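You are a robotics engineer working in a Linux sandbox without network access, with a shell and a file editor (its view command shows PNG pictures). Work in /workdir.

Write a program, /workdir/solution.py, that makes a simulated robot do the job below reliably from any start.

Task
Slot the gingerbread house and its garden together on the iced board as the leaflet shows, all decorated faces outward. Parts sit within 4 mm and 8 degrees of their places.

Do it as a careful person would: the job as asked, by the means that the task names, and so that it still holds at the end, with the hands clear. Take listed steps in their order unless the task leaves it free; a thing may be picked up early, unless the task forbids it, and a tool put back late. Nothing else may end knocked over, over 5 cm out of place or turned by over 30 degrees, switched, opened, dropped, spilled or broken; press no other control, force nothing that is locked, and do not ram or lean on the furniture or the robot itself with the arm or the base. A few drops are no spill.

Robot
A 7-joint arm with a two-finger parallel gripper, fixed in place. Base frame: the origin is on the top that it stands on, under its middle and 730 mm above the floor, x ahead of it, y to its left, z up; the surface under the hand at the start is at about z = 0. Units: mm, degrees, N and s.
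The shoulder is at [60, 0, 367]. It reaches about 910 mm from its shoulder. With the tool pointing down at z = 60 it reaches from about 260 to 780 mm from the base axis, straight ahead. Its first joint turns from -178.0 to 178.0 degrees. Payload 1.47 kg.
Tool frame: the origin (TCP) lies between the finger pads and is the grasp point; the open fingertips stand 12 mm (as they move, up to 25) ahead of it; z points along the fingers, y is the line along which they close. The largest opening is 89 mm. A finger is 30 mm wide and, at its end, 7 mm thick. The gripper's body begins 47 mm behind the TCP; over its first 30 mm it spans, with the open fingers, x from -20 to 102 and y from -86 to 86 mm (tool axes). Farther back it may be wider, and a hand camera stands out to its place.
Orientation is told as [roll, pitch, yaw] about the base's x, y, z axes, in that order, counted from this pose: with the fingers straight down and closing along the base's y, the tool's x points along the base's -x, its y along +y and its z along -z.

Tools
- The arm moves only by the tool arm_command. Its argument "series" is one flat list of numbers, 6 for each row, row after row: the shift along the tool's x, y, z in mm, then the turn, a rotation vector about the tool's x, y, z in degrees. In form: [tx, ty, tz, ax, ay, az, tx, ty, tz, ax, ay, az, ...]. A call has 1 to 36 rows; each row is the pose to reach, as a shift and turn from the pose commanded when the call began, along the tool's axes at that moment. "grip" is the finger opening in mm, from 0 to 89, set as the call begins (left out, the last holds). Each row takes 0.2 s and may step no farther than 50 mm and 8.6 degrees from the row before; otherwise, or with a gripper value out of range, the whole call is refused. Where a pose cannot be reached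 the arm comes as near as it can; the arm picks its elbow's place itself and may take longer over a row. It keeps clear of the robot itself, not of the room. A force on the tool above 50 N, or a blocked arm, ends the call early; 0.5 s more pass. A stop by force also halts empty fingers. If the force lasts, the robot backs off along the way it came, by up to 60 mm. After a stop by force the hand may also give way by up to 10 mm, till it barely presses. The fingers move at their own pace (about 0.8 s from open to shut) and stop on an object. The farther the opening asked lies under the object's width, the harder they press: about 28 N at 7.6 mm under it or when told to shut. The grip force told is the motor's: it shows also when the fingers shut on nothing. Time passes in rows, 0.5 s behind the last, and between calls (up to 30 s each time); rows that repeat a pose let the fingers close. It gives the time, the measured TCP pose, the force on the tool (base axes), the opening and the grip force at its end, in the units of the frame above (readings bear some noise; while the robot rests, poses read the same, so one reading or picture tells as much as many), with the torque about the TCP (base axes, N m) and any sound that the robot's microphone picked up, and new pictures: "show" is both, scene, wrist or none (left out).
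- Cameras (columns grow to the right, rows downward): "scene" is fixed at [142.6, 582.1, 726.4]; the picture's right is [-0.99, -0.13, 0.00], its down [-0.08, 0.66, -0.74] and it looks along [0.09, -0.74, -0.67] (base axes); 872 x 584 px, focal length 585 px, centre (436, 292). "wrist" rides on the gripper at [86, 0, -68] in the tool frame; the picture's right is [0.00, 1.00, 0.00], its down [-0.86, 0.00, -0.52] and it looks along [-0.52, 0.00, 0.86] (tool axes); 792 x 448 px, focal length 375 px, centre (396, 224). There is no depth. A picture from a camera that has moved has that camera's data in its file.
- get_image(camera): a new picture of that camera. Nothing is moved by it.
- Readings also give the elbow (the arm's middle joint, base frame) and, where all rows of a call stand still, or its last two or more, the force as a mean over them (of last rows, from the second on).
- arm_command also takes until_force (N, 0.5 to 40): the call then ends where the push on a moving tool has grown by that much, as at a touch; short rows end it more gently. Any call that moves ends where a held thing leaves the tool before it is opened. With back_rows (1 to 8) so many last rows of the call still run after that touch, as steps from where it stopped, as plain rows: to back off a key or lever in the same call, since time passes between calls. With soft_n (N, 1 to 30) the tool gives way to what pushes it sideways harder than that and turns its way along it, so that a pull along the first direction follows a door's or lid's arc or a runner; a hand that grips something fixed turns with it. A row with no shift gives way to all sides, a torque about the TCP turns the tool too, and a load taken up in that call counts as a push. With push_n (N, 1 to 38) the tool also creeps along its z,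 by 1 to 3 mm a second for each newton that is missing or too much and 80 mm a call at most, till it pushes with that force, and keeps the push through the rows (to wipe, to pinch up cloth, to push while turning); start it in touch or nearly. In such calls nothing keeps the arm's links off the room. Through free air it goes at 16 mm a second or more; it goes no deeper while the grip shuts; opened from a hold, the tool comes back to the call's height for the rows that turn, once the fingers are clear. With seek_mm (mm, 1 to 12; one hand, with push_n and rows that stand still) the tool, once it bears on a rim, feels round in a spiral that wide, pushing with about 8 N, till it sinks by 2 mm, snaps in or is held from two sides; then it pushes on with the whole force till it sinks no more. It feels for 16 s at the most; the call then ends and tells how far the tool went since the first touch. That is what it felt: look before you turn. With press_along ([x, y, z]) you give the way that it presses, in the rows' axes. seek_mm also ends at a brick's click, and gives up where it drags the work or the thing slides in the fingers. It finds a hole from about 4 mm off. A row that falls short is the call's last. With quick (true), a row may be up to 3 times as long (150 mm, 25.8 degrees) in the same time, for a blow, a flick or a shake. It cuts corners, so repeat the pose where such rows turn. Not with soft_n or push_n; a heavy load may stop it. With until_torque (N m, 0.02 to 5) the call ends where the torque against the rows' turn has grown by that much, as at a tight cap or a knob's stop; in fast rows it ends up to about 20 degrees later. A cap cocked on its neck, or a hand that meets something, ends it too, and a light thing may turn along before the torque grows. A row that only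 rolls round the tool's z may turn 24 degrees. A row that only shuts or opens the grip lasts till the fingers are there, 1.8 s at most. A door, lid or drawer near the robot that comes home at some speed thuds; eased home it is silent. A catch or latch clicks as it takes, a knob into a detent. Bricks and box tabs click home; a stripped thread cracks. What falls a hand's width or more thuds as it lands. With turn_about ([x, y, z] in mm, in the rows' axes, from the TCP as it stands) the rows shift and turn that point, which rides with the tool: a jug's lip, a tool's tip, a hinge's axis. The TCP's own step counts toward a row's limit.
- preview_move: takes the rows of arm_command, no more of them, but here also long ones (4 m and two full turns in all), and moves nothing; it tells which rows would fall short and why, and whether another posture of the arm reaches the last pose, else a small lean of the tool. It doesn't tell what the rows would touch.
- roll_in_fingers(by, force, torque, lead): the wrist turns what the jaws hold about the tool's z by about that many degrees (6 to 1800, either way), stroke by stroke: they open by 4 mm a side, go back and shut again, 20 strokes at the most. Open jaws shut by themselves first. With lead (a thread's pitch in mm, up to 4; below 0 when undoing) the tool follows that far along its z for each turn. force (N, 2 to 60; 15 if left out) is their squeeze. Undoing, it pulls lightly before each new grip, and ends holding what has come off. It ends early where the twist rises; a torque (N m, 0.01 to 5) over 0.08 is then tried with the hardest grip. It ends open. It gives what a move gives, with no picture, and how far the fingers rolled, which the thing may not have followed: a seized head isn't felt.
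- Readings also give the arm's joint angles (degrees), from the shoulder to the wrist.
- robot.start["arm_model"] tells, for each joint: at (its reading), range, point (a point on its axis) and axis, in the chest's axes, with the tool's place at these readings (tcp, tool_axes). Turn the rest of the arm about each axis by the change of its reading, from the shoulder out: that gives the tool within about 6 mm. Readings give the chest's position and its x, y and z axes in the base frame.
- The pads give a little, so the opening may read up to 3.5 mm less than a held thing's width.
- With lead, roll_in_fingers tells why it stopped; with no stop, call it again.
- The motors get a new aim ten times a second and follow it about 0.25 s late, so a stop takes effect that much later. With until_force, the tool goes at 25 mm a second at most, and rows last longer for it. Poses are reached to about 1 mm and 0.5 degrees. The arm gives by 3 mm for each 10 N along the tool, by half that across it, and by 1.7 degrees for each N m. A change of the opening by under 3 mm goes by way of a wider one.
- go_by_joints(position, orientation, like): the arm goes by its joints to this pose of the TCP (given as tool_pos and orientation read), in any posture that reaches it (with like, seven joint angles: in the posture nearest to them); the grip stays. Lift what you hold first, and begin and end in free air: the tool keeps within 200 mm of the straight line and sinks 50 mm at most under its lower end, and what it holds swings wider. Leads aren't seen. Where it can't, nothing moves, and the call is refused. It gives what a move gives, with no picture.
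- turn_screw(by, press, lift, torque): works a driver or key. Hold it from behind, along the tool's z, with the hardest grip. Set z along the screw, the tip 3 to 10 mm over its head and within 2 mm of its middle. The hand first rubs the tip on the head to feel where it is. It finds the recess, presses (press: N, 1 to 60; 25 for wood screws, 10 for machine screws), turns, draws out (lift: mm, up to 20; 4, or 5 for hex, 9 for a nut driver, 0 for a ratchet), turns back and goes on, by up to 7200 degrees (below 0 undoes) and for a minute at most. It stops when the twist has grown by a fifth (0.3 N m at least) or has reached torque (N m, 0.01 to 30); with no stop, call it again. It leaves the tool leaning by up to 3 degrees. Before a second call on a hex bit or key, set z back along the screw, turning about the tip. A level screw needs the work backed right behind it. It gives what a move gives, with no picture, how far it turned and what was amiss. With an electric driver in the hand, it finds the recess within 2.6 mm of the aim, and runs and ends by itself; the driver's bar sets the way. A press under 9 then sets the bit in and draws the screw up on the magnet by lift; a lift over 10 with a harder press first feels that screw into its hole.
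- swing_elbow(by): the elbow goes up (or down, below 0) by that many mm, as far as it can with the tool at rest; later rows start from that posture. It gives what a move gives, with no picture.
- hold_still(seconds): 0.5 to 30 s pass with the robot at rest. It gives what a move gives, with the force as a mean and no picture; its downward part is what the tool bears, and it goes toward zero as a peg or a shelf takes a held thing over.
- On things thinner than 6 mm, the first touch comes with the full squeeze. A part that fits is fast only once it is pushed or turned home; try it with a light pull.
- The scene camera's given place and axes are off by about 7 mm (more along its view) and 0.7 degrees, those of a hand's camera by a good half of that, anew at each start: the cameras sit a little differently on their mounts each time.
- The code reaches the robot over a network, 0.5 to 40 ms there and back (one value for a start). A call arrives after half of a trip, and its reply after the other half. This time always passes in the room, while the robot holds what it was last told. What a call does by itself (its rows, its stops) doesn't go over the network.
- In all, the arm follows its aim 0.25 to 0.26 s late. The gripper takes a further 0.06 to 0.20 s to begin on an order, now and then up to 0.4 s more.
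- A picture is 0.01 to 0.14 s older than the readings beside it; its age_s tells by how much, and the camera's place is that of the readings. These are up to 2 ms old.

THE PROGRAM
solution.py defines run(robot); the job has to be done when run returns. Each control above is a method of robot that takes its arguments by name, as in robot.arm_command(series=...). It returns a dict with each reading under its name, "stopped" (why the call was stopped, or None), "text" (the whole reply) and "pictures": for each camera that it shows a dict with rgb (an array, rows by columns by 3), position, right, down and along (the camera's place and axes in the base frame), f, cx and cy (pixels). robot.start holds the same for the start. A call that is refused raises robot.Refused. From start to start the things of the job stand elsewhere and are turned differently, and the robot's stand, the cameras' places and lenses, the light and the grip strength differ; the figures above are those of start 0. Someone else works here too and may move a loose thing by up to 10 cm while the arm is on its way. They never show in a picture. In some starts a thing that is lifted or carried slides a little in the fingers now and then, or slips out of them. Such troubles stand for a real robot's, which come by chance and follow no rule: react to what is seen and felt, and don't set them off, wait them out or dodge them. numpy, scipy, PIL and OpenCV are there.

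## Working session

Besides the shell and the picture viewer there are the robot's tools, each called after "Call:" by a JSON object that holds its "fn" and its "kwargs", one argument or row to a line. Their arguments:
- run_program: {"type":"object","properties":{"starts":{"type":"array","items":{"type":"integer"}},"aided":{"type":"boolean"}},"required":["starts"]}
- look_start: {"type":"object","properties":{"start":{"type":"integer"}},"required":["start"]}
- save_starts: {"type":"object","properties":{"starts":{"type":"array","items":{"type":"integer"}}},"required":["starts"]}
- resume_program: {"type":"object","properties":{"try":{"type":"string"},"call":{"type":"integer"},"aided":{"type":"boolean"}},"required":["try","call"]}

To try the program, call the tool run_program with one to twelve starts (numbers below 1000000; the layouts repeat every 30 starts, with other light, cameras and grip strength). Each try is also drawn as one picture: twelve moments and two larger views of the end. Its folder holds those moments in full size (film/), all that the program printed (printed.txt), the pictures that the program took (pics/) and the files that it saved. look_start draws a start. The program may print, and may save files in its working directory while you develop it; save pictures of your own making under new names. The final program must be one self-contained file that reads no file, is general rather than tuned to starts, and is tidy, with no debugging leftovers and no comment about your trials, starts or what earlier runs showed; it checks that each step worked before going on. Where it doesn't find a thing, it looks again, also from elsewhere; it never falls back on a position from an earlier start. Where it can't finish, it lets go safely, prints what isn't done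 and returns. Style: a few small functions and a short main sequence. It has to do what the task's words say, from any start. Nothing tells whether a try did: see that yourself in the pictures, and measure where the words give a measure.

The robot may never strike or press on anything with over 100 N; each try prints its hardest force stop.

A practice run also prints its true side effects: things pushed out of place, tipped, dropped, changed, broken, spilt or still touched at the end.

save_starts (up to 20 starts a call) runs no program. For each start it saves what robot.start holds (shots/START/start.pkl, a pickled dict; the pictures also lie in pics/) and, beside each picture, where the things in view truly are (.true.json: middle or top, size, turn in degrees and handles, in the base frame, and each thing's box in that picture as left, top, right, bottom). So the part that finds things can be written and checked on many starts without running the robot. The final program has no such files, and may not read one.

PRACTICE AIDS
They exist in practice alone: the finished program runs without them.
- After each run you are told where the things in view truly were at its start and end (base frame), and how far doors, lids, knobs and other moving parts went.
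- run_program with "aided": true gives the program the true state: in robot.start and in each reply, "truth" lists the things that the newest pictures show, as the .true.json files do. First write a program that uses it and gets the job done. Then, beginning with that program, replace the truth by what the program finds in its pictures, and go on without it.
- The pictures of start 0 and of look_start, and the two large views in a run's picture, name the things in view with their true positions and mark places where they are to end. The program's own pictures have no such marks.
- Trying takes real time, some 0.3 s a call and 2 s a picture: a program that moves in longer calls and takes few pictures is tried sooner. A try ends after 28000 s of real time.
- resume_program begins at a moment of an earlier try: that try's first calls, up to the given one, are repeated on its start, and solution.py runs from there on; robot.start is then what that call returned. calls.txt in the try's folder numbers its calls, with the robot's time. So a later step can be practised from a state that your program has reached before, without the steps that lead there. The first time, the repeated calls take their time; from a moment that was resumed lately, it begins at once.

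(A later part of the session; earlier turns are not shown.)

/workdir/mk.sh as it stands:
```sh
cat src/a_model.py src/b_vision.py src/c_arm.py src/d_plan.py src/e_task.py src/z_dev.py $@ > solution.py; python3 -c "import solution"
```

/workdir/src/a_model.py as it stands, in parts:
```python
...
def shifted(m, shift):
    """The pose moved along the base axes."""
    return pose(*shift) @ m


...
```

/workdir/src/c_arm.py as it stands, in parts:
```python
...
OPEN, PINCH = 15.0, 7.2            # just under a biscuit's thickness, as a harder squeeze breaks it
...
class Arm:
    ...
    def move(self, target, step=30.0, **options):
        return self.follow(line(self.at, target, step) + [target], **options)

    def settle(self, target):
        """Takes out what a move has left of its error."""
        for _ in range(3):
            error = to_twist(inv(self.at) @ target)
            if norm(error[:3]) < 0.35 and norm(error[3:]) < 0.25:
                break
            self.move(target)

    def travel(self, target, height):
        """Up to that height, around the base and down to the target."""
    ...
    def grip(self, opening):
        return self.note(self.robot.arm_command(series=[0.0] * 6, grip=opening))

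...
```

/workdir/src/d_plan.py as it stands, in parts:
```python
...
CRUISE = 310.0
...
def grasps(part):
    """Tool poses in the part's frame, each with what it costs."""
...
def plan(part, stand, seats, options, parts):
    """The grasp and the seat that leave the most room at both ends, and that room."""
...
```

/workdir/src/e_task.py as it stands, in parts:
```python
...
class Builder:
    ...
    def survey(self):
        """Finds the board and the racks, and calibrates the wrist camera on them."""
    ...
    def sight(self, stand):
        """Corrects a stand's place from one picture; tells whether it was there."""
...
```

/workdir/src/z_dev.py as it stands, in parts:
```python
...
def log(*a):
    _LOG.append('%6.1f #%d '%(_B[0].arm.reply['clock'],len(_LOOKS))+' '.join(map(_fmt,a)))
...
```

View /workdir/v/a.png

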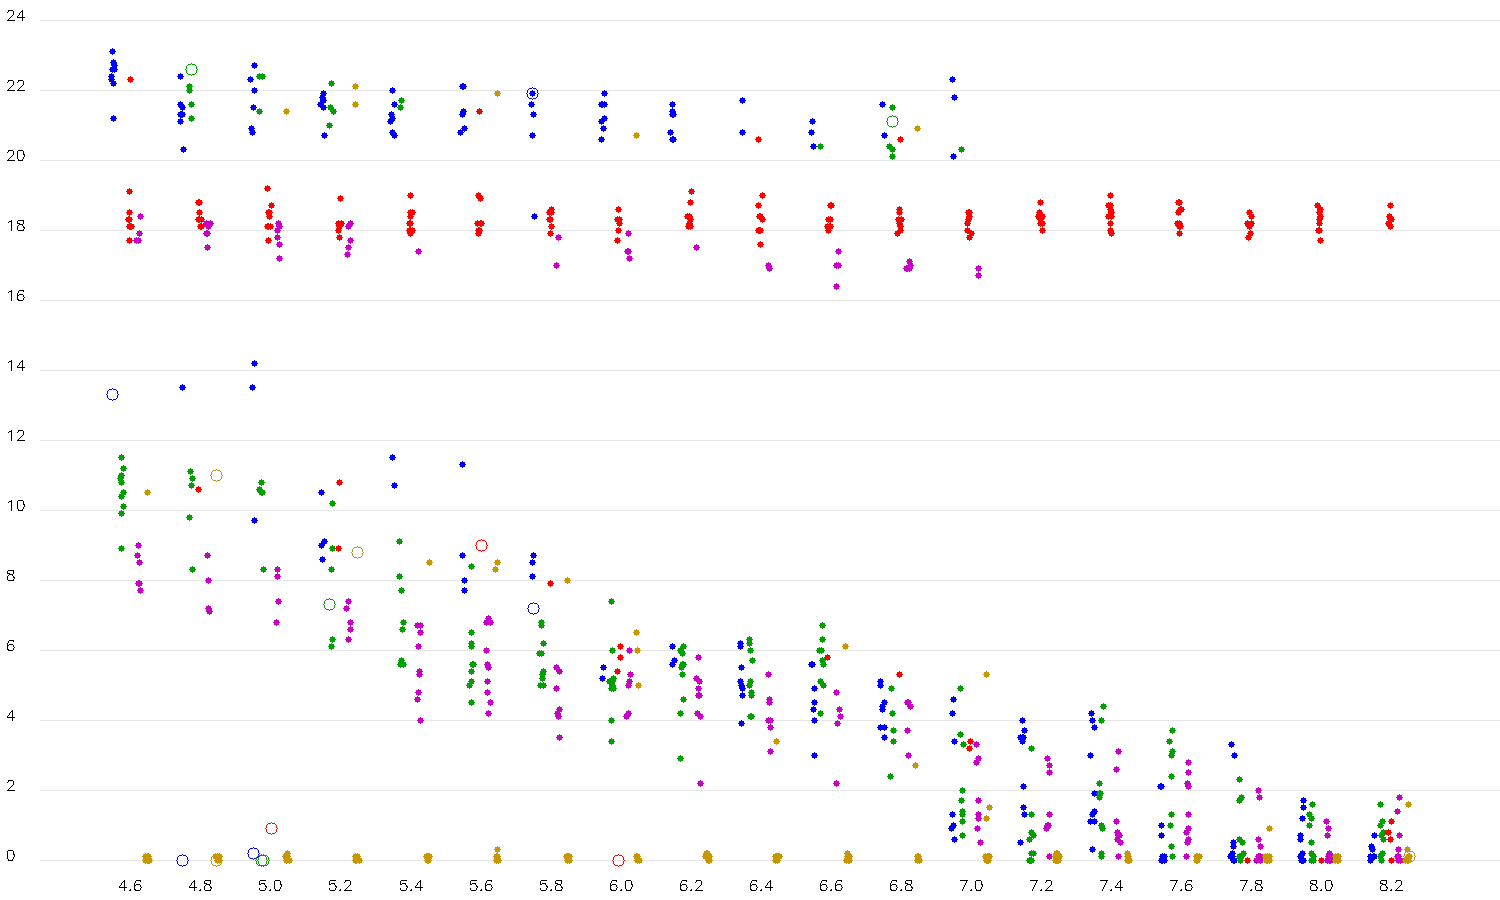

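```bash
cd /workdir; cat > src/x_grip.py <<'E'

def _run(robot):
    b=Builder(robot); arm=b.arm; D=[]; r=arm.grip(0); log('shut',r['grip_force']); shut=r['grip_force']; arm.grip(89)
    b.survey(); rng=np.random.default_rng(int(abs(robot.start['joint angles'][0])*100))
    def trial(name,pre,ask):
        r0=arm.grip(pre); r1=arm.grip(ask); crash='crash' in r1['text'] or 'crash' in r0['text']
        D.append(dict(name=name,pre=pre,ask=ask,w0=r0['grip_width'],f0=r0['grip_force'],w=r1['grip_width'],f=r1['grip_force'],dt=r1['clock']-r0['clock'],t0=r0['clock'],crash=crash,shut=shut))
        return crash
    for k in range(40): trial('air',rng.uniform(8.5,14),rng.uniform(4,5.4))
    try:
      for idx in (2,3,5,6,1,0,4):
        part=b.parts[idx]; stand=part.stand
        g=plan(part,stand,[part.seat],grasps(part),b.parts)[0]
        arm.grip(OPEN)
        arm.travel(shifted(stand.place@part.seat@g,[0,0,100]),CRUISE); b.sight(stand)
        t=stand.place@part.seat@g
        if arm.move(t,5,until_force=4):
            arm.settle(t)
            while len(D)<340:
                pre=rng.uniform(8.6,13) if rng.random()<.6 else rng.uniform(13,30)
                if trial(part.name,pre,rng.uniform(4,min(6.6,pre-3.1))): break
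        arm.grip(OPEN); arm.move(shifted(arm.at,[0,0,100]),10)
        if len(D)>=340: break
    finally: pickle.dump(D,open('grip.pkl','wb')); log('n',len(D),'shut',shut)
E
sh mk.sh src/x_grip.py
```

```text
(no output)
```

Call:
{"fn": "run_program", "kwargs": {
  "starts": [14,17,137,107]
}}

```text
start 14: the program ran to its end; ended at 851 s after 721 calls; force stops 0; side effects: none; picture: runs/018_start14/film.png
truly, at the start (base frame, mm): iced board middle [241.0, 220.0, 10.0], turned -91.0 degrees; ridge biscuit middle [395.0, -92.0, 36.0], turned -90.0 degrees; door gable middle [386.0, 526.0, 63.0], turned -98.0 degrees; window gable middle [425.0, 520.0, 63.0], turned -98.0 degrees; chimney biscuit middle [250.0, -176.0, 36.0], turned -90.0 degrees; gingerbread man middle [299.0, -7.0, 44.0], turned -90.0 degrees; snowman biscuit middle [299.0, -92.0, 45.0], turned -90.0 degrees; wall biscuit middle [232.0, 548.0, 43.0], turned -98.0 degrees; roof biscuit middle [309.0, 537.0, 56.0], turned -98.0 degrees; forked tree biscuit middle [298.0, -177.0, 47.0], turned -90.0 degrees; pointed tree biscuit middle [347.0, -7.0, 51.0], turned -90.0 degrees; fence biscuit middle [251.0, -6.0, 30.0], turned -90.0 degrees; wall biscuit middle [270.0, 542.0, 43.0], turned -98.0 degrees; roof biscuit middle [347.0, 531.0, 56.0], turned -98.0 degrees; forked tree biscuit middle [346.0, -177.0, 47.0], turned -90.0 degrees; pointed tree biscuit middle [347.0, -92.0, 51.0], turned -90.0 degrees
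truly, at the end (base frame, mm): iced board middle [241.0, 220.0, 10.0], turned -91.0 degrees; ridge biscuit middle [395.0, -92.0, 36.0], turned -90.0 degrees; door gable middle [386.0, 526.0, 63.0], turned -98.0 degrees; window gable middle [425.0, 521.0, 63.0], turned -98.0 degrees; chimney biscuit middle [250.0, -176.0, 36.0], turned -90.0 degrees; gingerbread man middle [299.0, -7.0, 44.0], turned -90.0 degrees; snowman biscuit middle [299.0, -92.0, 45.0], turned -90.0 degrees; wall biscuit middle [232.0, 548.0, 43.0], turned -98.0 degrees; roof biscuit middle [309.0, 537.0, 56.0], turned -98.0 degrees; pointed tree biscuit middle [347.0, -7.0, 51.0], turned -90.0 degrees; fence biscuit middle [251.0, -6.0, 30.0], turned -90.0 degrees; wall biscuit middle [270.0, 542.0, 43.0], turned -98.0 degrees; roof biscuit middle [347.0, 531.0, 56.0], turned -98.0 degrees; pointed tree biscuit middle [347.0, -92.0, 51.0], turned -90.0 degrees; fence biscuit middle [251.0, -91.0, 30.0], turned -90.0 degrees; large biscuit holder middle [328.0, 534.0, 9.0], turned -98.0 degrees
clock 851.3 last:  851.3 #10 n 340 shut 15.90

start 17: the program ran to its end; ended at 803 s after 729 calls; force stops 0; side effects: ginger back broken; picture: runs/018_start17/film.png
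truly, at the start (base frame, mm): iced board middle [405.0, 73.0, 10.0], turned -139.0 degrees; ridge biscuit middle [287.0, -291.0, 36.0], turned -119.0 degrees; door gable middle [689.0, 231.0, 63.0], turned -135.0 degrees; window gable middle [717.0, 203.0, 63.0], turned -135.0 degrees; chimney biscuit middle [120.0, -295.0, 36.0], turned -119.0 degrees; gingerbread man middle [245.0, -170.0, 44.0], turned -119.0 degrees; snowman biscuit middle [203.0, -244.0, 45.0], turned -119.0 degrees; wall biscuit middle [579.0, 342.0, 43.0], turned -135.0 degrees; roof biscuit middle [634.0, 286.0, 56.0], turned -135.0 degrees; forked tree biscuit middle [162.0, -318.0, 47.0], turned -119.0 degrees; pointed tree biscuit middle [287.0, -194.0, 51.0], turned -119.0 degrees; fence biscuit middle [203.0, -146.0, 30.0], turned -119.0 degrees; wall biscuit middle [607.0, 314.0, 43.0], turned -135.0 degrees; roof biscuit middle [662.0, 259.0, 56.0], turned -135.0 degrees; forked tree biscuit middle [203.0, -342.0, 47.0], turned -119.0 degrees; pointed tree biscuit middle [245.0, -268.0, 51.0], turned -119.0 degrees
truly, at the end (base frame, mm): iced board middle [405.0, 73.0, 10.0], turned -139.0 degrees; ridge biscuit middle [287.0, -291.0, 36.0], turned -119.0 degrees; door gable middle [704.0, 279.0, 64.0], turned -124.0 degrees; window gable middle [9687.0, 1697.0, -60673.0], turned -135.0 degrees; chimney biscuit middle [120.0, -295.0, 36.0], turned -119.0 degrees; gingerbread man middle [245.0, -170.0, 44.0], turned -119.0 degrees; snowman biscuit middle [203.0, -244.0, 45.0], turned -119.0 degrees; wall biscuit middle [596.0, 353.0, 43.0], turned -124.0 degrees; roof biscuit middle [666.0, 306.0, 56.0], turned -124.0 degrees; forked tree biscuit middle [162.0, -318.0,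 47.0], turned -119.0 degrees; pointed tree biscuit middle [287.0, -194.0, 51.0], turned -119.0 degrees; fence biscuit middle [203.0, -146.0, 30.0], turned -119.0 degrees; wall biscuit middle [629.0, 331.0, 43.0], turned -124.0 degrees; roof biscuit middle [687.0, 292.0, 56.0], turned -124.0 degrees; forked tree biscuit middle [203.0, -342.0, 47.0], turned -119.0 degrees; pointed tree biscuit middle [245.0, -268.0, 51.0], turned -119.0 degrees
clock 802.8 last:  802.8 #11 n 340 shut 18.50

start 137: the program ran to its end; ended at 888 s after 756 calls; force stops 0; side effects: ginger roof1 broken; ginger roof2 broken; ginger front broken; ginger back broken; picture: runs/018_start137/film.png
truly, at the start (base frame, mm): iced board middle [405.0, 73.0, 10.0], turned -139.0 degrees; ridge biscuit middle [287.0, -291.0, 36.0], turned -119.0 degrees; door gable middle [689.0, 231.0, 63.0], turned -135.0 degrees; window gable middle [717.0, 204.0, 63.0], turned -135.0 degrees; chimney biscuit middle [120.0, -295.0, 36.0], turned -119.0 degrees; gingerbread man middle [245.0, -170.0, 44.0], turned -119.0 degrees; snowman biscuit middle [203.0, -244.0, 45.0], turned -119.0 degrees; wall biscuit middle [579.0, 342.0, 43.0], turned -135.0 degrees; roof biscuit middle [634.0, 287.0, 56.0], turned -135.0 degrees; forked tree biscuit middle [162.0, -318.0, 47.0], turned -119.0 degrees; pointed tree biscuit middle [287.0, -193.0, 51.0], turned -119.0 degrees; fence biscuit middle [203.0, -146.0, 30.0], turned -119.0 degrees; wall biscuit middle [607.0, 314.0, 43.0], turned -135.0 degrees; roof biscuit middle [662.0, 259.0, 56.0], turned -135.0 degrees; forked tree biscuit middle [204.0, -342.0, 47.0], turned -119.0 degrees; pointed tree biscuit middle [245.0, -268.0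, 51.0], turned -119.0 degrees
truly, at the end (base frame, mm): iced board middle [405.0, 73.0, 10.0], turned -139.0 degrees; ridge biscuit middle [287.0, -291.0, 36.0], turned -119.0 degrees; door gable middle [8979.0, 2408.0, -60673.0], turned -135.0 degrees; window gable middle [9686.0, 1701.0, -60673.0], turned -135.0 degrees; chimney biscuit middle [120.0, -295.0, 36.0], turned -119.0 degrees; gingerbread man middle [245.0, -170.0, 44.0], turned -119.0 degrees; snowman biscuit middle [203.0, -244.0, 45.0], turned -119.0 degrees; wall biscuit middle [579.0, 342.0, 43.0], turned -135.0 degrees; roof biscuit middle [634.0, 286.0, 56.0], turned -135.0 degrees; forked tree biscuit middle [162.0, -318.0, 47.0], turned -119.0 degrees; pointed tree biscuit middle [287.0, -193.0, 51.0], turned -119.0 degrees; fence biscuit middle [203.0, -146.0, 30.0], turned -119.0 degrees; wall biscuit middle [607.0, 313.0, 43.0], turned -135.0 degrees; roof biscuit middle [8272.0, 3115.0, -60680.0], turned -135.0 degrees; forked tree biscuit middle [204.0, -342.0, 47.0], turned -119.0 degrees; pointed tree biscuit middle [245.0, -268.0, 51.0], turned -119.0 degrees
clock 888.2 last:  888.2 #14 n 340 shut 22.50

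start 107: the program ran to its end; ended at 946 s after 756 calls; force stops 0; side effects: ginger roof1 broken; ginger roof2 broken; ginger front broken; ginger back broken; picture: runs/018_start107/film.png
truly, at the start (base frame, mm): iced board middle [405.0, 73.0, 10.0], turned -139.0 degrees; ridge biscuit middle [287.0, -291.0, 36.0], turned -119.0 degrees; door gable middle [689.0, 231.0, 63.0], turned -135.0 degrees; window gable middle [717.0, 204.0, 63.0], turned -135.0 degrees; chimney biscuit middle [120.0, -295.0, 36.0], turned -119.0 degrees; gingerbread man middle [245.0, -170.0, 44.0], turned -119.0 degrees; snowman biscuit middle [203.0, -244.0, 45.0], turned -119.0 degrees; wall biscuit middle [579.0, 342.0, 43.0], turned -135.0 degrees; roof biscuit middle [634.0, 287.0, 56.0], turned -135.0 degrees; forked tree biscuit middle [162.0, -318.0, 47.0], turned -119.0 degrees; pointed tree biscuit middle [287.0, -193.0, 51.0], turned -119.0 degrees; fence biscuit middle [203.0, -146.0, 30.0], turned -119.0 degrees; wall biscuit middle [607.0, 314.0, 43.0], turned -135.0 degrees; roof biscuit middle [662.0, 259.0, 56.0], turned -135.0 degrees; forked tree biscuit middle [204.0, -342.0, 47.0], turned -119.0 degrees; pointed tree biscuit middle [245.0, -268.0, 51.0], turned -119.0 degrees
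truly, at the end (base frame, mm): iced board middle [405.0, 73.0, 10.0], turned -139.0 degrees; ridge biscuit middle [287.0, -291.0, 36.0], turned -119.0 degrees; door gable middle [8979.0, 2408.0, -60673.0], turned -135.0 degrees; window gable middle [9686.0, 1701.0, -60673.0], turned -135.0 degrees; chimney biscuit middle [120.0, -295.0, 36.0], turned -119.0 degrees; gingerbread man middle [245.0, -170.0, 44.0], turned -119.0 degrees; snowman biscuit middle [203.0, -244.0, 45.0], turned -119.0 degrees; wall biscuit middle [579.0, 342.0, 43.0], turned -135.0 degrees; roof biscuit middle [634.0, 287.0, 56.0], turned -135.0 degrees; forked tree biscuit middle [162.0, -318.0, 47.0], turned -119.0 degrees; pointed tree biscuit middle [287.0, -193.0, 51.0], turned -119.0 degrees; fence biscuit middle [203.0, -146.0, 30.0], turned -119.0 degrees; wall biscuit middle [605.0, 314.0, 43.0], turned -135.0 degrees; roof biscuit middle [8272.0, 3115.0, -60680.0], turned -135.0 degrees; forked tree biscuit middle [204.0, -342.0, 47.0], turned -119.0 degrees; pointed tree biscuit middle [245.0, -268.0, 51.0], turned -119.0 degrees
clock 946.2 last:  946.2 #14 n 340 shut 21.50
```

```bash
cd /workdir && ls && wc -l src/*.py && cat mk.sh && ls runs | tail -20
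```

```text
dev.py
head0.py
head1.py
kin.py
lay.py
lay2.py
lib0.py
mk.sh
pics
rd.py
runs
sheet.py
shots
solution.py
src
start0
t1.py
t10.py
t11.py
t12.py
t13.py
t2.py
t3.py
t4.py
t5.py
t6.py
t7.py
t8.py
t9.py
v
  164 src/a_model.py
  200 src/b_vision.py
  114 src/c_arm.py
   32 src/collect.py
   55 src/d_plan.py
  153 src/e_task.py
   24 src/x_grip.py
   36 src/z_dev.py
  778 total
cat src/a_model.py src/b_vision.py src/c_arm.py src/d_plan.py src/e_task.py src/z_dev.py $@ > solution.py; python3 -c "import solution"
014_start17
015_start13
015_start14
015_start16
015_start17
015_start21
015_start26
015_start7
015_start9
016_start13
016_start17
016_start19
016_start26
017_start14
017_start19
017_start26
018_start107
018_start137
018_start14
018_start17
```

```bash
cd /workdir && cat src/a_model.py src/b_vision.py
```

```text
"""Slots the gingerbread house and its garden together on the iced board.

Lengths are in mm and angles in degrees. A pose is a 4 x 4 matrix.
"""
from dataclasses import dataclass

import cv2
import numpy as np
from scipy.optimize import least_squares
from scipy.spatial.transform import Rotation

inv = np.linalg.inv
norm = np.linalg.norm


# ---------------------------------------------------------------- geometry

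def pose(x=0.0, y=0.0, z=0.0, roll=0.0, pitch=0.0, yaw=0.0):
    m = np.eye(4)
    m[:3, :3] = Rotation.from_euler("xyz", [roll, pitch, yaw], degrees=True).as_matrix()
    m[:3, 3] = x, y, z
    return m


def apply(m, points):
    return np.asarray(points, float) @ m[:3, :3].T + m[:3, 3]


def to_twist(m):
    """Shift and rotation vector of a pose."""
    return np.r_[m[:3, 3], Rotation.from_matrix(m[:3, :3]).as_rotvec(degrees=True)]


def from_twist(twist):
    m = np.eye(4)
    m[:3, :3] = Rotation.from_rotvec(twist[3:], degrees=True).as_matrix()
    m[:3, 3] = twist[:3]
    return m


def shifted(m, shift):
    """The pose moved along the base axes."""
    return pose(*shift) @ m


def heading(vector):
    return np.degrees(np.arctan2(vector[1], vector[0]))


# ---------------------------------------------------------------- the kit

GREY, WOOD, BISCUIT, UNKNOWN = range(4)
THICKNESS = 8.0


def mirrored(*half):
    return np.array(list(half) + [(-x, z) for x, z in reversed(half)], float)


def tab(half_width):
    return (half_width - 1.5, 0), (half_width, 1.5), (half_width, 11)


def notches(depth):
    return (39, 0), (40.5, 1.5), (40.5, depth), (49.5, depth), (49.5, 1.5), (51, 0)


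# A biscuit's frame: x across it, z up from its lowest point, the decorated face toward -y.
WALL = mirrored(*tab(30), (65, 11), (65, 71), (51, 71), (49.5, 69.5), (49.5, 41), (40.5, 41),
                (40.5, 69.5), (39, 71))
GABLE = mirrored(*notches(30), (65, 0), (65, 55), (43, 77), (50, 84.5), (50, 88), (38.5, 99.5),
                 (35, 99.5), (28, 92), (6, 114), (4.5, 112.5), (4.5, 102))
RIDGE = mirrored(*notches(12), (75, 0), (75, 60), (6, 60), (4.5, 58.5), (4.5, 52))
ROOF = mirrored((75, 0), (75, 100))
CHIMNEY = mirrored((4.5, 24), (4.5, 12.5), (17, 0), (18, 0), (18, 51), (21, 51), (21, 60))
FORKED = mirrored(*tab(15), (28, 11), (28, 15), (16, 39.5), (22.5, 39.5), (22.5, 41), (12, 64),
                  (17, 64), (17, 66), (11.5, 78), (9, 79), (6, 79), (4.5, 77.5), (4.5, 45.5))
POINTED = mirrored((4.5, 36), (4.5, 1.5), (6, 0), (28, 0), (28, 4), (16, 28.5), (22.5, 28.5),
                   (22.5, 30), (12, 53), (16.5, 53), (16.5, 55), (2, 90))
FENCE = mirrored(*tab(20), (30, 11), (30, 37), (23, 46), (15.3, 37), (7.6, 46), (0.1, 37))
MAN = mirrored(*tab(12), (15, 12), (16.5, 17), (15, 23), (12, 27), (12, 31), (10, 31), (10, 42),
               (20, 44), (25, 47), (25.5, 51), (23, 55), (17, 56.5), (7, 56), (10, 59),
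               (11.5, 65), (10, 71), (6, 75), (2, 76))
SNOWMAN = mirrored(*tab(12), (14, 11), (18, 17), (20, 24), (18, 33), (14, 39), (9, 43), (12, 48),
                   (13, 54), (11, 60), (10, 62), (14.5, 62), (14.5, 66), (9.5, 66), (9.5, 78))


class Solid:
    """An outline in the x-z plane, thickened along y, with points sampled along its edges."""

    def __init__(self, kind, outline, thickness=THICKNESS, place=np.eye(4)):
        self.kind = kind
        faces = [np.insert(outline, 1, side * thickness / 2, axis=1) for side in (-1, 1)]
        self.faces = apply(place, faces)
        starts = np.vstack([*self.faces, self.faces[0]])
        spans = np.vstack([*np.roll(self.faces, -1, axis=1), self.faces[1]]) - starts
        counts = (norm(spans, axis=1) / 2.5).astype(int)
        shares = np.concatenate([(np.arange(n) + 0.5) / n for n in counts if n])
        spans = np.repeat(spans, counts, axis=0)
        self.points = np.repeat(starts, counts, axis=0) + spans * shares[:, None]
        self.tangents = spans / norm(spans, axis=1, keepdims=True)


def slab(half_x, half_y, bottom, top, radius):
    """A flat grey block with rounded corners."""
    turns = np.radians([quarter + a for quarter in (0, 90, 180, 270) for a in (0, 30, 60, 90)])
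    centres = np.repeat([(1, 1), (-1, 1), (-1, -1), (1, -1)], 4, axis=0) * [half_x - radius, half_y - radius]
    outline = centres + radius * np.c_[np.cos(turns), np.sin(turns)]
    return Solid(GREY, outline, top - bottom, pose(z=(top + bottom) / 2, roll=90))


@dataclass(eq=False)
class Stand:
    """The board or a rack. Slots are (x, y, yaw, length) in its frame."""
    name: str
    slabs: list
    top: float
    slots: tuple = ()
    place: np.ndarray = None


@dataclass(eq=False)
class Part:
    name: str
    outline: np.ndarray
    stand: Stand        # what it stands on, None while it is held
    seat: np.ndarray    # its pose on that stand
    goal: np.ndarray    # its pose on the board
    depth: float        # how far the fingertips reach down over it
    travel: float       # how far it slides from the first touch to its place
    two_faced: bool = False

    def __post_init__(self):
        self.solid = Solid(BISCUIT, self.outline)
        self.height = self.outline[:, 1].max()


def make_kit():
    """The stands, and the parts in the leaflet's order."""
    slots = [(side * x, y, yaw, length) for side in (-1, 1) for x, y, yaw, length in
             ((45, 30, 90, 61), (122, 30, 0, 31), (115, -82.4, 0, 41), (42, -82.4, 0, 25))]
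    board = Stand("board", [slab(165, 117.5, 0, 3.2, 3), slab(157.6, 110.2, 3, 17.7, 10)], 19, slots)
    large = Stand("large rack", [slab(87.3, 112.3, 0, 17.9, 6)], 18)
    small = Stand("small rack", [slab(124.2, 89.9, 0, 17.9, 6)], 18)
    roof = pose(80, 0, 64.7, roll=-45, yaw=90)
    parts = [
        Part("left wall", WALL, large, pose(0, -97.5, 7), pose(-45, 30, 8, yaw=-90), 18, 11),
        Part("right wall", WALL, large, pose(0, -58.5, 7), pose(45, 30, 8, yaw=90), 18, 11),
        Part("window gable", GABLE, large, pose(0, 97.5, 6), pose(0, 75, 19, yaw=180), 32, 60),
        Part("door gable", GABLE, large, pose(0, 58.5, 6), pose(0, -15, 19), 32, 60),
        Part("ridge", RIDGE, small, pose(0, 72, 6), pose(0, 30, 109, yaw=90), 20, 24, True),
        Part("right roof", ROOF, large, pose(0, 19.5, 6), pose(y=30) @ roof, 20, 13),
        Part("left roof", ROOF, large, pose(0, -19.5, 6), pose(y=30, yaw=180) @ roof, 20, 13),
        Part("chimney", CHIMNEY, small, pose(85, -72, 6), pose(0, 30, 137), 16, 32, True),
        Part("left forked tree", FORKED, small, pose(85, 24, 7), pose(-122, 30, 8), 25, 11, True),
        Part("right forked tree", FORKED, small, pose(85, -24, 7), pose(122, 30, 8), 25, 11, True),
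        Part("left pointed tree", POINTED, small, pose(-85, 24, 6), pose(-122, 30, 19, yaw=90), 20, 68, True),
        Part("right pointed tree", POINTED, small, pose(0, 24, 6), pose(122, 30, 19, yaw=90), 20, 68, True),
        Part("left fence", FENCE, small, pose(-85, -72, 7), pose(-115, -82.4, 8), 16, 11, True),
        Part("right fence", FENCE, small, pose(0, -72, 7), pose(115, -82.4, 8), 16, 11, True),
        Part("gingerbread man", MAN, small, pose(-85, -24, 6), pose(-42, -82.4, 8), 22, 11),
        Part("snowman", SNOWMAN, small, pose(0, -24, 6), pose(42, -82.4, 8), 22, 11),
    ]
    return [board, large, small], parts


# ---------------------------------------------------------------- seeing

def finger(side, opening):
    outline = np.array([(-2, 28), (10, 28), (11, 18), (18, 17), (22, -12), (45, -30), (-2, -30)])
    return Solid(UNKNOWN, (outline + [opening / 2, 0]) * [side, 1], 36, pose(yaw=90))


def sample(image, pixels, outside=np.nan, how=cv2.INTER_LINEAR):
    """The image at a two-dimensional array of pixels."""
    return cv2.remap(image, pixels.astype(np.float32), None, how, borderValue=outside)


class View:
    """A picture, reduced to its warmth: low on icing and racks, higher on wood, highest on biscuit."""
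    FINE = 3

    def __init__(self, picture, hidden=()):
        self.rgb = np.asarray(picture["rgb"], np.float32)
        red, green, blue = np.log(self.rgb + 6).transpose(2, 0, 1)
        self.warmth = red - blue + 3 * np.maximum(green - red - 0.15, 0)
        self.brightness = green
        self.camera = np.eye(4)
        self.camera[:3] = np.transpose([picture[k] for k in ("right", "down", "along", "position")])
        self.focal, self.centre = picture["f"], np.array([picture["cx"], picture["cy"]]) - 0.5
        self.hidden = hidden

    def project(self, points, place, mount):
        seen = apply(inv(self.camera @ mount) @ place, points)
        return self.centre + self.focal * seen[..., :2] / np.maximum(seen[..., 2:], 5)

    def render(self, solids, mount):
        """The class that each pixel would show, on a finer grid; solids are (solid, place, floor)."""
        image = np.full(np.array(self.warmth.shape) * self.FINE, WOOD, np.uint8)
        for solid, place, floor in sorted([*solids, *self.hidden], key=lambda s: s[0].kind):
            faces = np.maximum(apply(place, solid.faces), [-np.inf, -np.inf, floor])
            near, far = np.round(self.project(faces, np.eye(4), mount) * self.FINE * 8).astype(np.int32)
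            sides = np.stack([near, far, np.roll(far, 1, 0), np.roll(near, 1, 0)], axis=1)
            for polygon in (near, far, *sides):
                cv2.fillPoly(image, [polygon], solid.kind, shift=3)
        return image

    def classes(self, image, pixels):
        return sample(image, pixels * self.FINE, UNKNOWN, cv2.INTER_NEAREST)

    def match(self, solids, place, image, mount, reach):
        """Finds the silhouette of the solids within so many pixels of where it is expected.

        Gives the points (in the frame of place), the normals and the pixels where they were found,
        and how many were looked for.
        """
        points, tangents, kinds = [], [], []
        for solid, at, floor in solids:
            clear = apply(at, solid.points)[:, 2] > floor + 2
            points.append(apply(inv(place) @ at, solid.points[clear]))
            tangents.append(solid.tangents[clear] @ (inv(place) @ at)[:3, :3].T)
            kinds.append(np.full(clear.sum(), solid.kind))
        points, tangents, kinds = map(np.concatenate, (points, tangents, kinds))
        pixels = self.project(points, place, mount)
        normals = (self.project(points + tangents, place, mount) - pixels) @ [[0, 1], [-1, 0]]
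        normals /= norm(normals, axis=1, keepdims=True) + 1e-9
        steps = np.array([-3, -0.5, 0.5, 3])[:, None]
        a, b, c, d = self.classes(image, pixels[:, None] + normals[:, None] * steps).T.astype(int)
        edge = (a == b) & (c == d) & (b != c) & (np.maximum(b, c) < UNKNOWN) & ((b == kinds) | (c == kinds))
        points, pixels, normals = points[edge], pixels[edge], (normals * np.sign(c - b)[:, None])[edge]
        if not edge.any():
            return points, normals, pixels, 0
        steps = np.arange(-reach - 1.5, reach + 1.6, 0.5)
        profile = sample(self.warmth, pixels[:, None] + normals[:, None] * steps[:, None])
        rise = np.nan_to_num(profile[:, 6:] - profile[:, :-6]) * (1 - 0.4 * (steps[3:-3] / reach) ** 2)
        pixels = pixels + normals * steps[3 + rise.argmax(axis=1), None]
        offset = self.halfway(pixels, normals)
        found = (rise.max(axis=1) > 0.2) & (abs(offset) < 1.5)
        return points[found], normals[found], (pixels + normals * offset[:, None])[found], len(found)

    def halfway(self, pixels, normals):
        """How far along each normal the colour is halfway between that of the two sides."""
        steps = np.linspace(-3, 3, 13)
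        colours = sample(self.rgb, pixels[:, None] + normals[:, None] * steps[:, None], [np.nan] * 3)
        first, last = colours[:, :2].mean(axis=1), colours[:, -2:].mean(axis=1)
        shares = np.einsum("nkc,nc->nk", colours[:, 2:-2] - first[:, None], last - first)
        shares /= ((last - first) ** 2).sum(axis=1, keepdims=True) + 1
        return (0.5 - np.clip(shares, 0, 1)).sum(axis=1) * 0.5


def solids_on(stand, parts):
    """What a stand and its parts add to a picture, as View.render takes it."""
    return ([(solid, stand.place, -np.inf) for solid in stand.slabs]
            + [(p.solid, stand.place @ p.seat, stand.top) for p in parts if p.stand is stand])


def probes(stand, parts):
    """Points on and around a stand, by what they should show and by their height."""
    rim = stand.slabs[-1].points[::12, :2]
    inward = np.sign(rim) * (abs(rim) > abs(rim).max(axis=0) - 8)
    found = {("raised", stand.top): [rim - 7 * inward, rim * 0.6], ("table", 5): [rim + 16 * inward]}
    for x, y, yaw, length in stand.slots:
        along = np.outer(np.arange(4 - length / 2, length / 2, 6), [1, 0, 0])
        found.setdefault(("slot", stand.top), []).append(apply(pose(x, y, yaw=yaw), along)[:, :2])
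    for part in (p for p in parts if p.stand is stand):
        points = apply(part.seat, part.solid.points[::2] * [0.7, 0, 1])
        for level in (40, 70, 100, 130):
            found.setdefault(("biscuit", level), []).append(points[abs(points[:, 2] - level) < 6, :2])
    return {key: np.vstack(points) for key, points in found.items()}


class Eyes:
    """Finds the stands in wrist pictures, and learns how that camera sits on its mount."""
    CELL = 5.0
    GRID = np.mgrid[-150:850:CELL, -900:900:CELL].transpose(1, 2, 0)

    def __init__(self, stands, parts):
        self.stands, self.parts = stands, parts
        self.mount = np.eye(4)
        self.wood = None

    def scenery(self):
        return [s for stand in self.stands if stand.place is not None for s in solids_on(stand, self.parts)]

    def from_above(self, view, image, height):
        """An image that goes with the view, laid out on the grid at that height."""
        pixels = view.project(np.insert(self.GRID, 2, height, axis=2), np.eye(4), self.mount)
        return np.where(view.classes(view.render([], self.mount), pixels) == UNKNOWN, np.nan, sample(image, pixels))

    def evidence(self, views, kind, height):
        """A map of the table: above 0 where the views show that kind of thing, below where they don't."""
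        maps = []
        for view in views:
            grey, biscuit = view.warmth < self.wood - 0.27, view.warmth > self.wood + 0.3
            dark = cv2.morphologyEx(view.brightness, cv2.MORPH_BLACKHAT, np.ones((25, 25))) > 0.3
            image = {"raised": 2.0 * (grey | biscuit) - 1, "table": 1 - 2.0 * grey - biscuit,
                     "slot": 2.0 * dark - 1, "biscuit": 2.0 * biscuit - 1}[kind]
            maps.append(self.from_above(view, image.astype(np.float32), height))
        return np.nansum(maps, axis=0) / np.maximum(np.isfinite(maps).sum(axis=0), 1)

    def candidates(self, views, stand):
        """The three places that suit the stand best, with their scores; near its last place, if it has one."""
        points = probes(stand, self.parts)
        maps = {key: np.pad(self.evidence(views, *key), 50).astype(np.float32) for key in points}
        rows, columns = self.GRID.shape[:2]
        yaws, allowed = np.arange(0, 360, 4), True
        if stand.place is not None:
            yaws = heading(stand.place[:, 0]) + np.arange(-60, 61, 4)
            allowed = norm(self.GRID - stand.place[:2, 3], axis=2) < 170
        ranked = []
        for yaw in yaws:
            score = np.where(allowed, np.zeros((rows, columns)), -np.inf)
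            for key, group in points.items():
                cells = np.round(group @ pose(yaw=yaw)[:2, :2].T / self.CELL).astype(int) + 50
                count = sum(len(others) for (kind, _), others in points.items() if kind == key[0])
                score += sum(maps[key][i:i + rows, j:j + columns] for i, j in cells) / count
            ranked.append((score.max(), pose(*self.GRID.reshape(-1, 2)[score.argmax()], yaw=yaw)))
        best = []
        for score, place in sorted(ranked, key=lambda entry: -entry[0]):
            if all(norm(to_twist(inv(other) @ place)) > 20 for _, other in best):
                best.append((score, place))
        return best[:3]

    def search(self, views, stand):
        """Puts the stand where the views show it best."""
        if self.wood is None:
            self.wood = np.nanmedian([self.from_above(v, v.warmth, 0)[50:130] for v in views])
        results = []
        for score, stand.place in self.candidates(views, stand):
            self.fit(views, [stand], (12, 6))
            results.append((score + 3 * self.agreement(views, stand, within=3), stand.place))
        stand.place = max(results, key=lambda entry: entry[0])[1]

    def fit(self, views, stands, reaches, calibrate=False):
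        """Lays the stands' silhouettes onto the views, searching ever closer around them."""
        def unpack(x):
            places = [s.place @ pose(*step[:2], yaw=step[2]) for s, step in zip(stands, x.reshape(-1, 3))]
            return places, self.mount @ from_twist(x[-6:]) if calibrate else self.mount

        def misses(x):
            places, mount = unpack(x)
            return np.concatenate([((view.project(points, places[i], mount) - found) * normals).sum(axis=1)
                                   for view, i, (points, normals, found, _) in matches]
                                  + [0.1 * x, to_twist(mount) * np.repeat([0.1, 1.0], 3)])

        for reach in reaches:
            images = [view.render(self.scenery(), self.mount) for view in views]
            matches = [(view, i, view.match(solids_on(stand, self.parts), stand.place, image, self.mount, reach))
                       for view, image in zip(views, images) for i, stand in enumerate(stands)]
            result = least_squares(misses, np.zeros(3 * len(stands) + 6 * calibrate), loss="cauchy",
                                   f_scale=reach / 5, max_nfev=15)
            places, self.mount = unpack(result.x)
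            for stand, place in zip(stands, places):
                stand.place = place

    def agreement(self, views, stand, solids=None, within=1.5):
        """The share of a stand's silhouette, or of that of some solids on it, that the views show."""
        hits = sought = 0
        for view in views:
            points, normals, found, count = view.match(solids or solids_on(stand, self.parts), stand.place,
                                                       view.render(self.scenery(), self.mount), self.mount, 4)
            hits += (norm(view.project(points, stand.place, self.mount) - found, axis=1) < within).sum()
            sought += count
        return hits / max(sought, 20)
```

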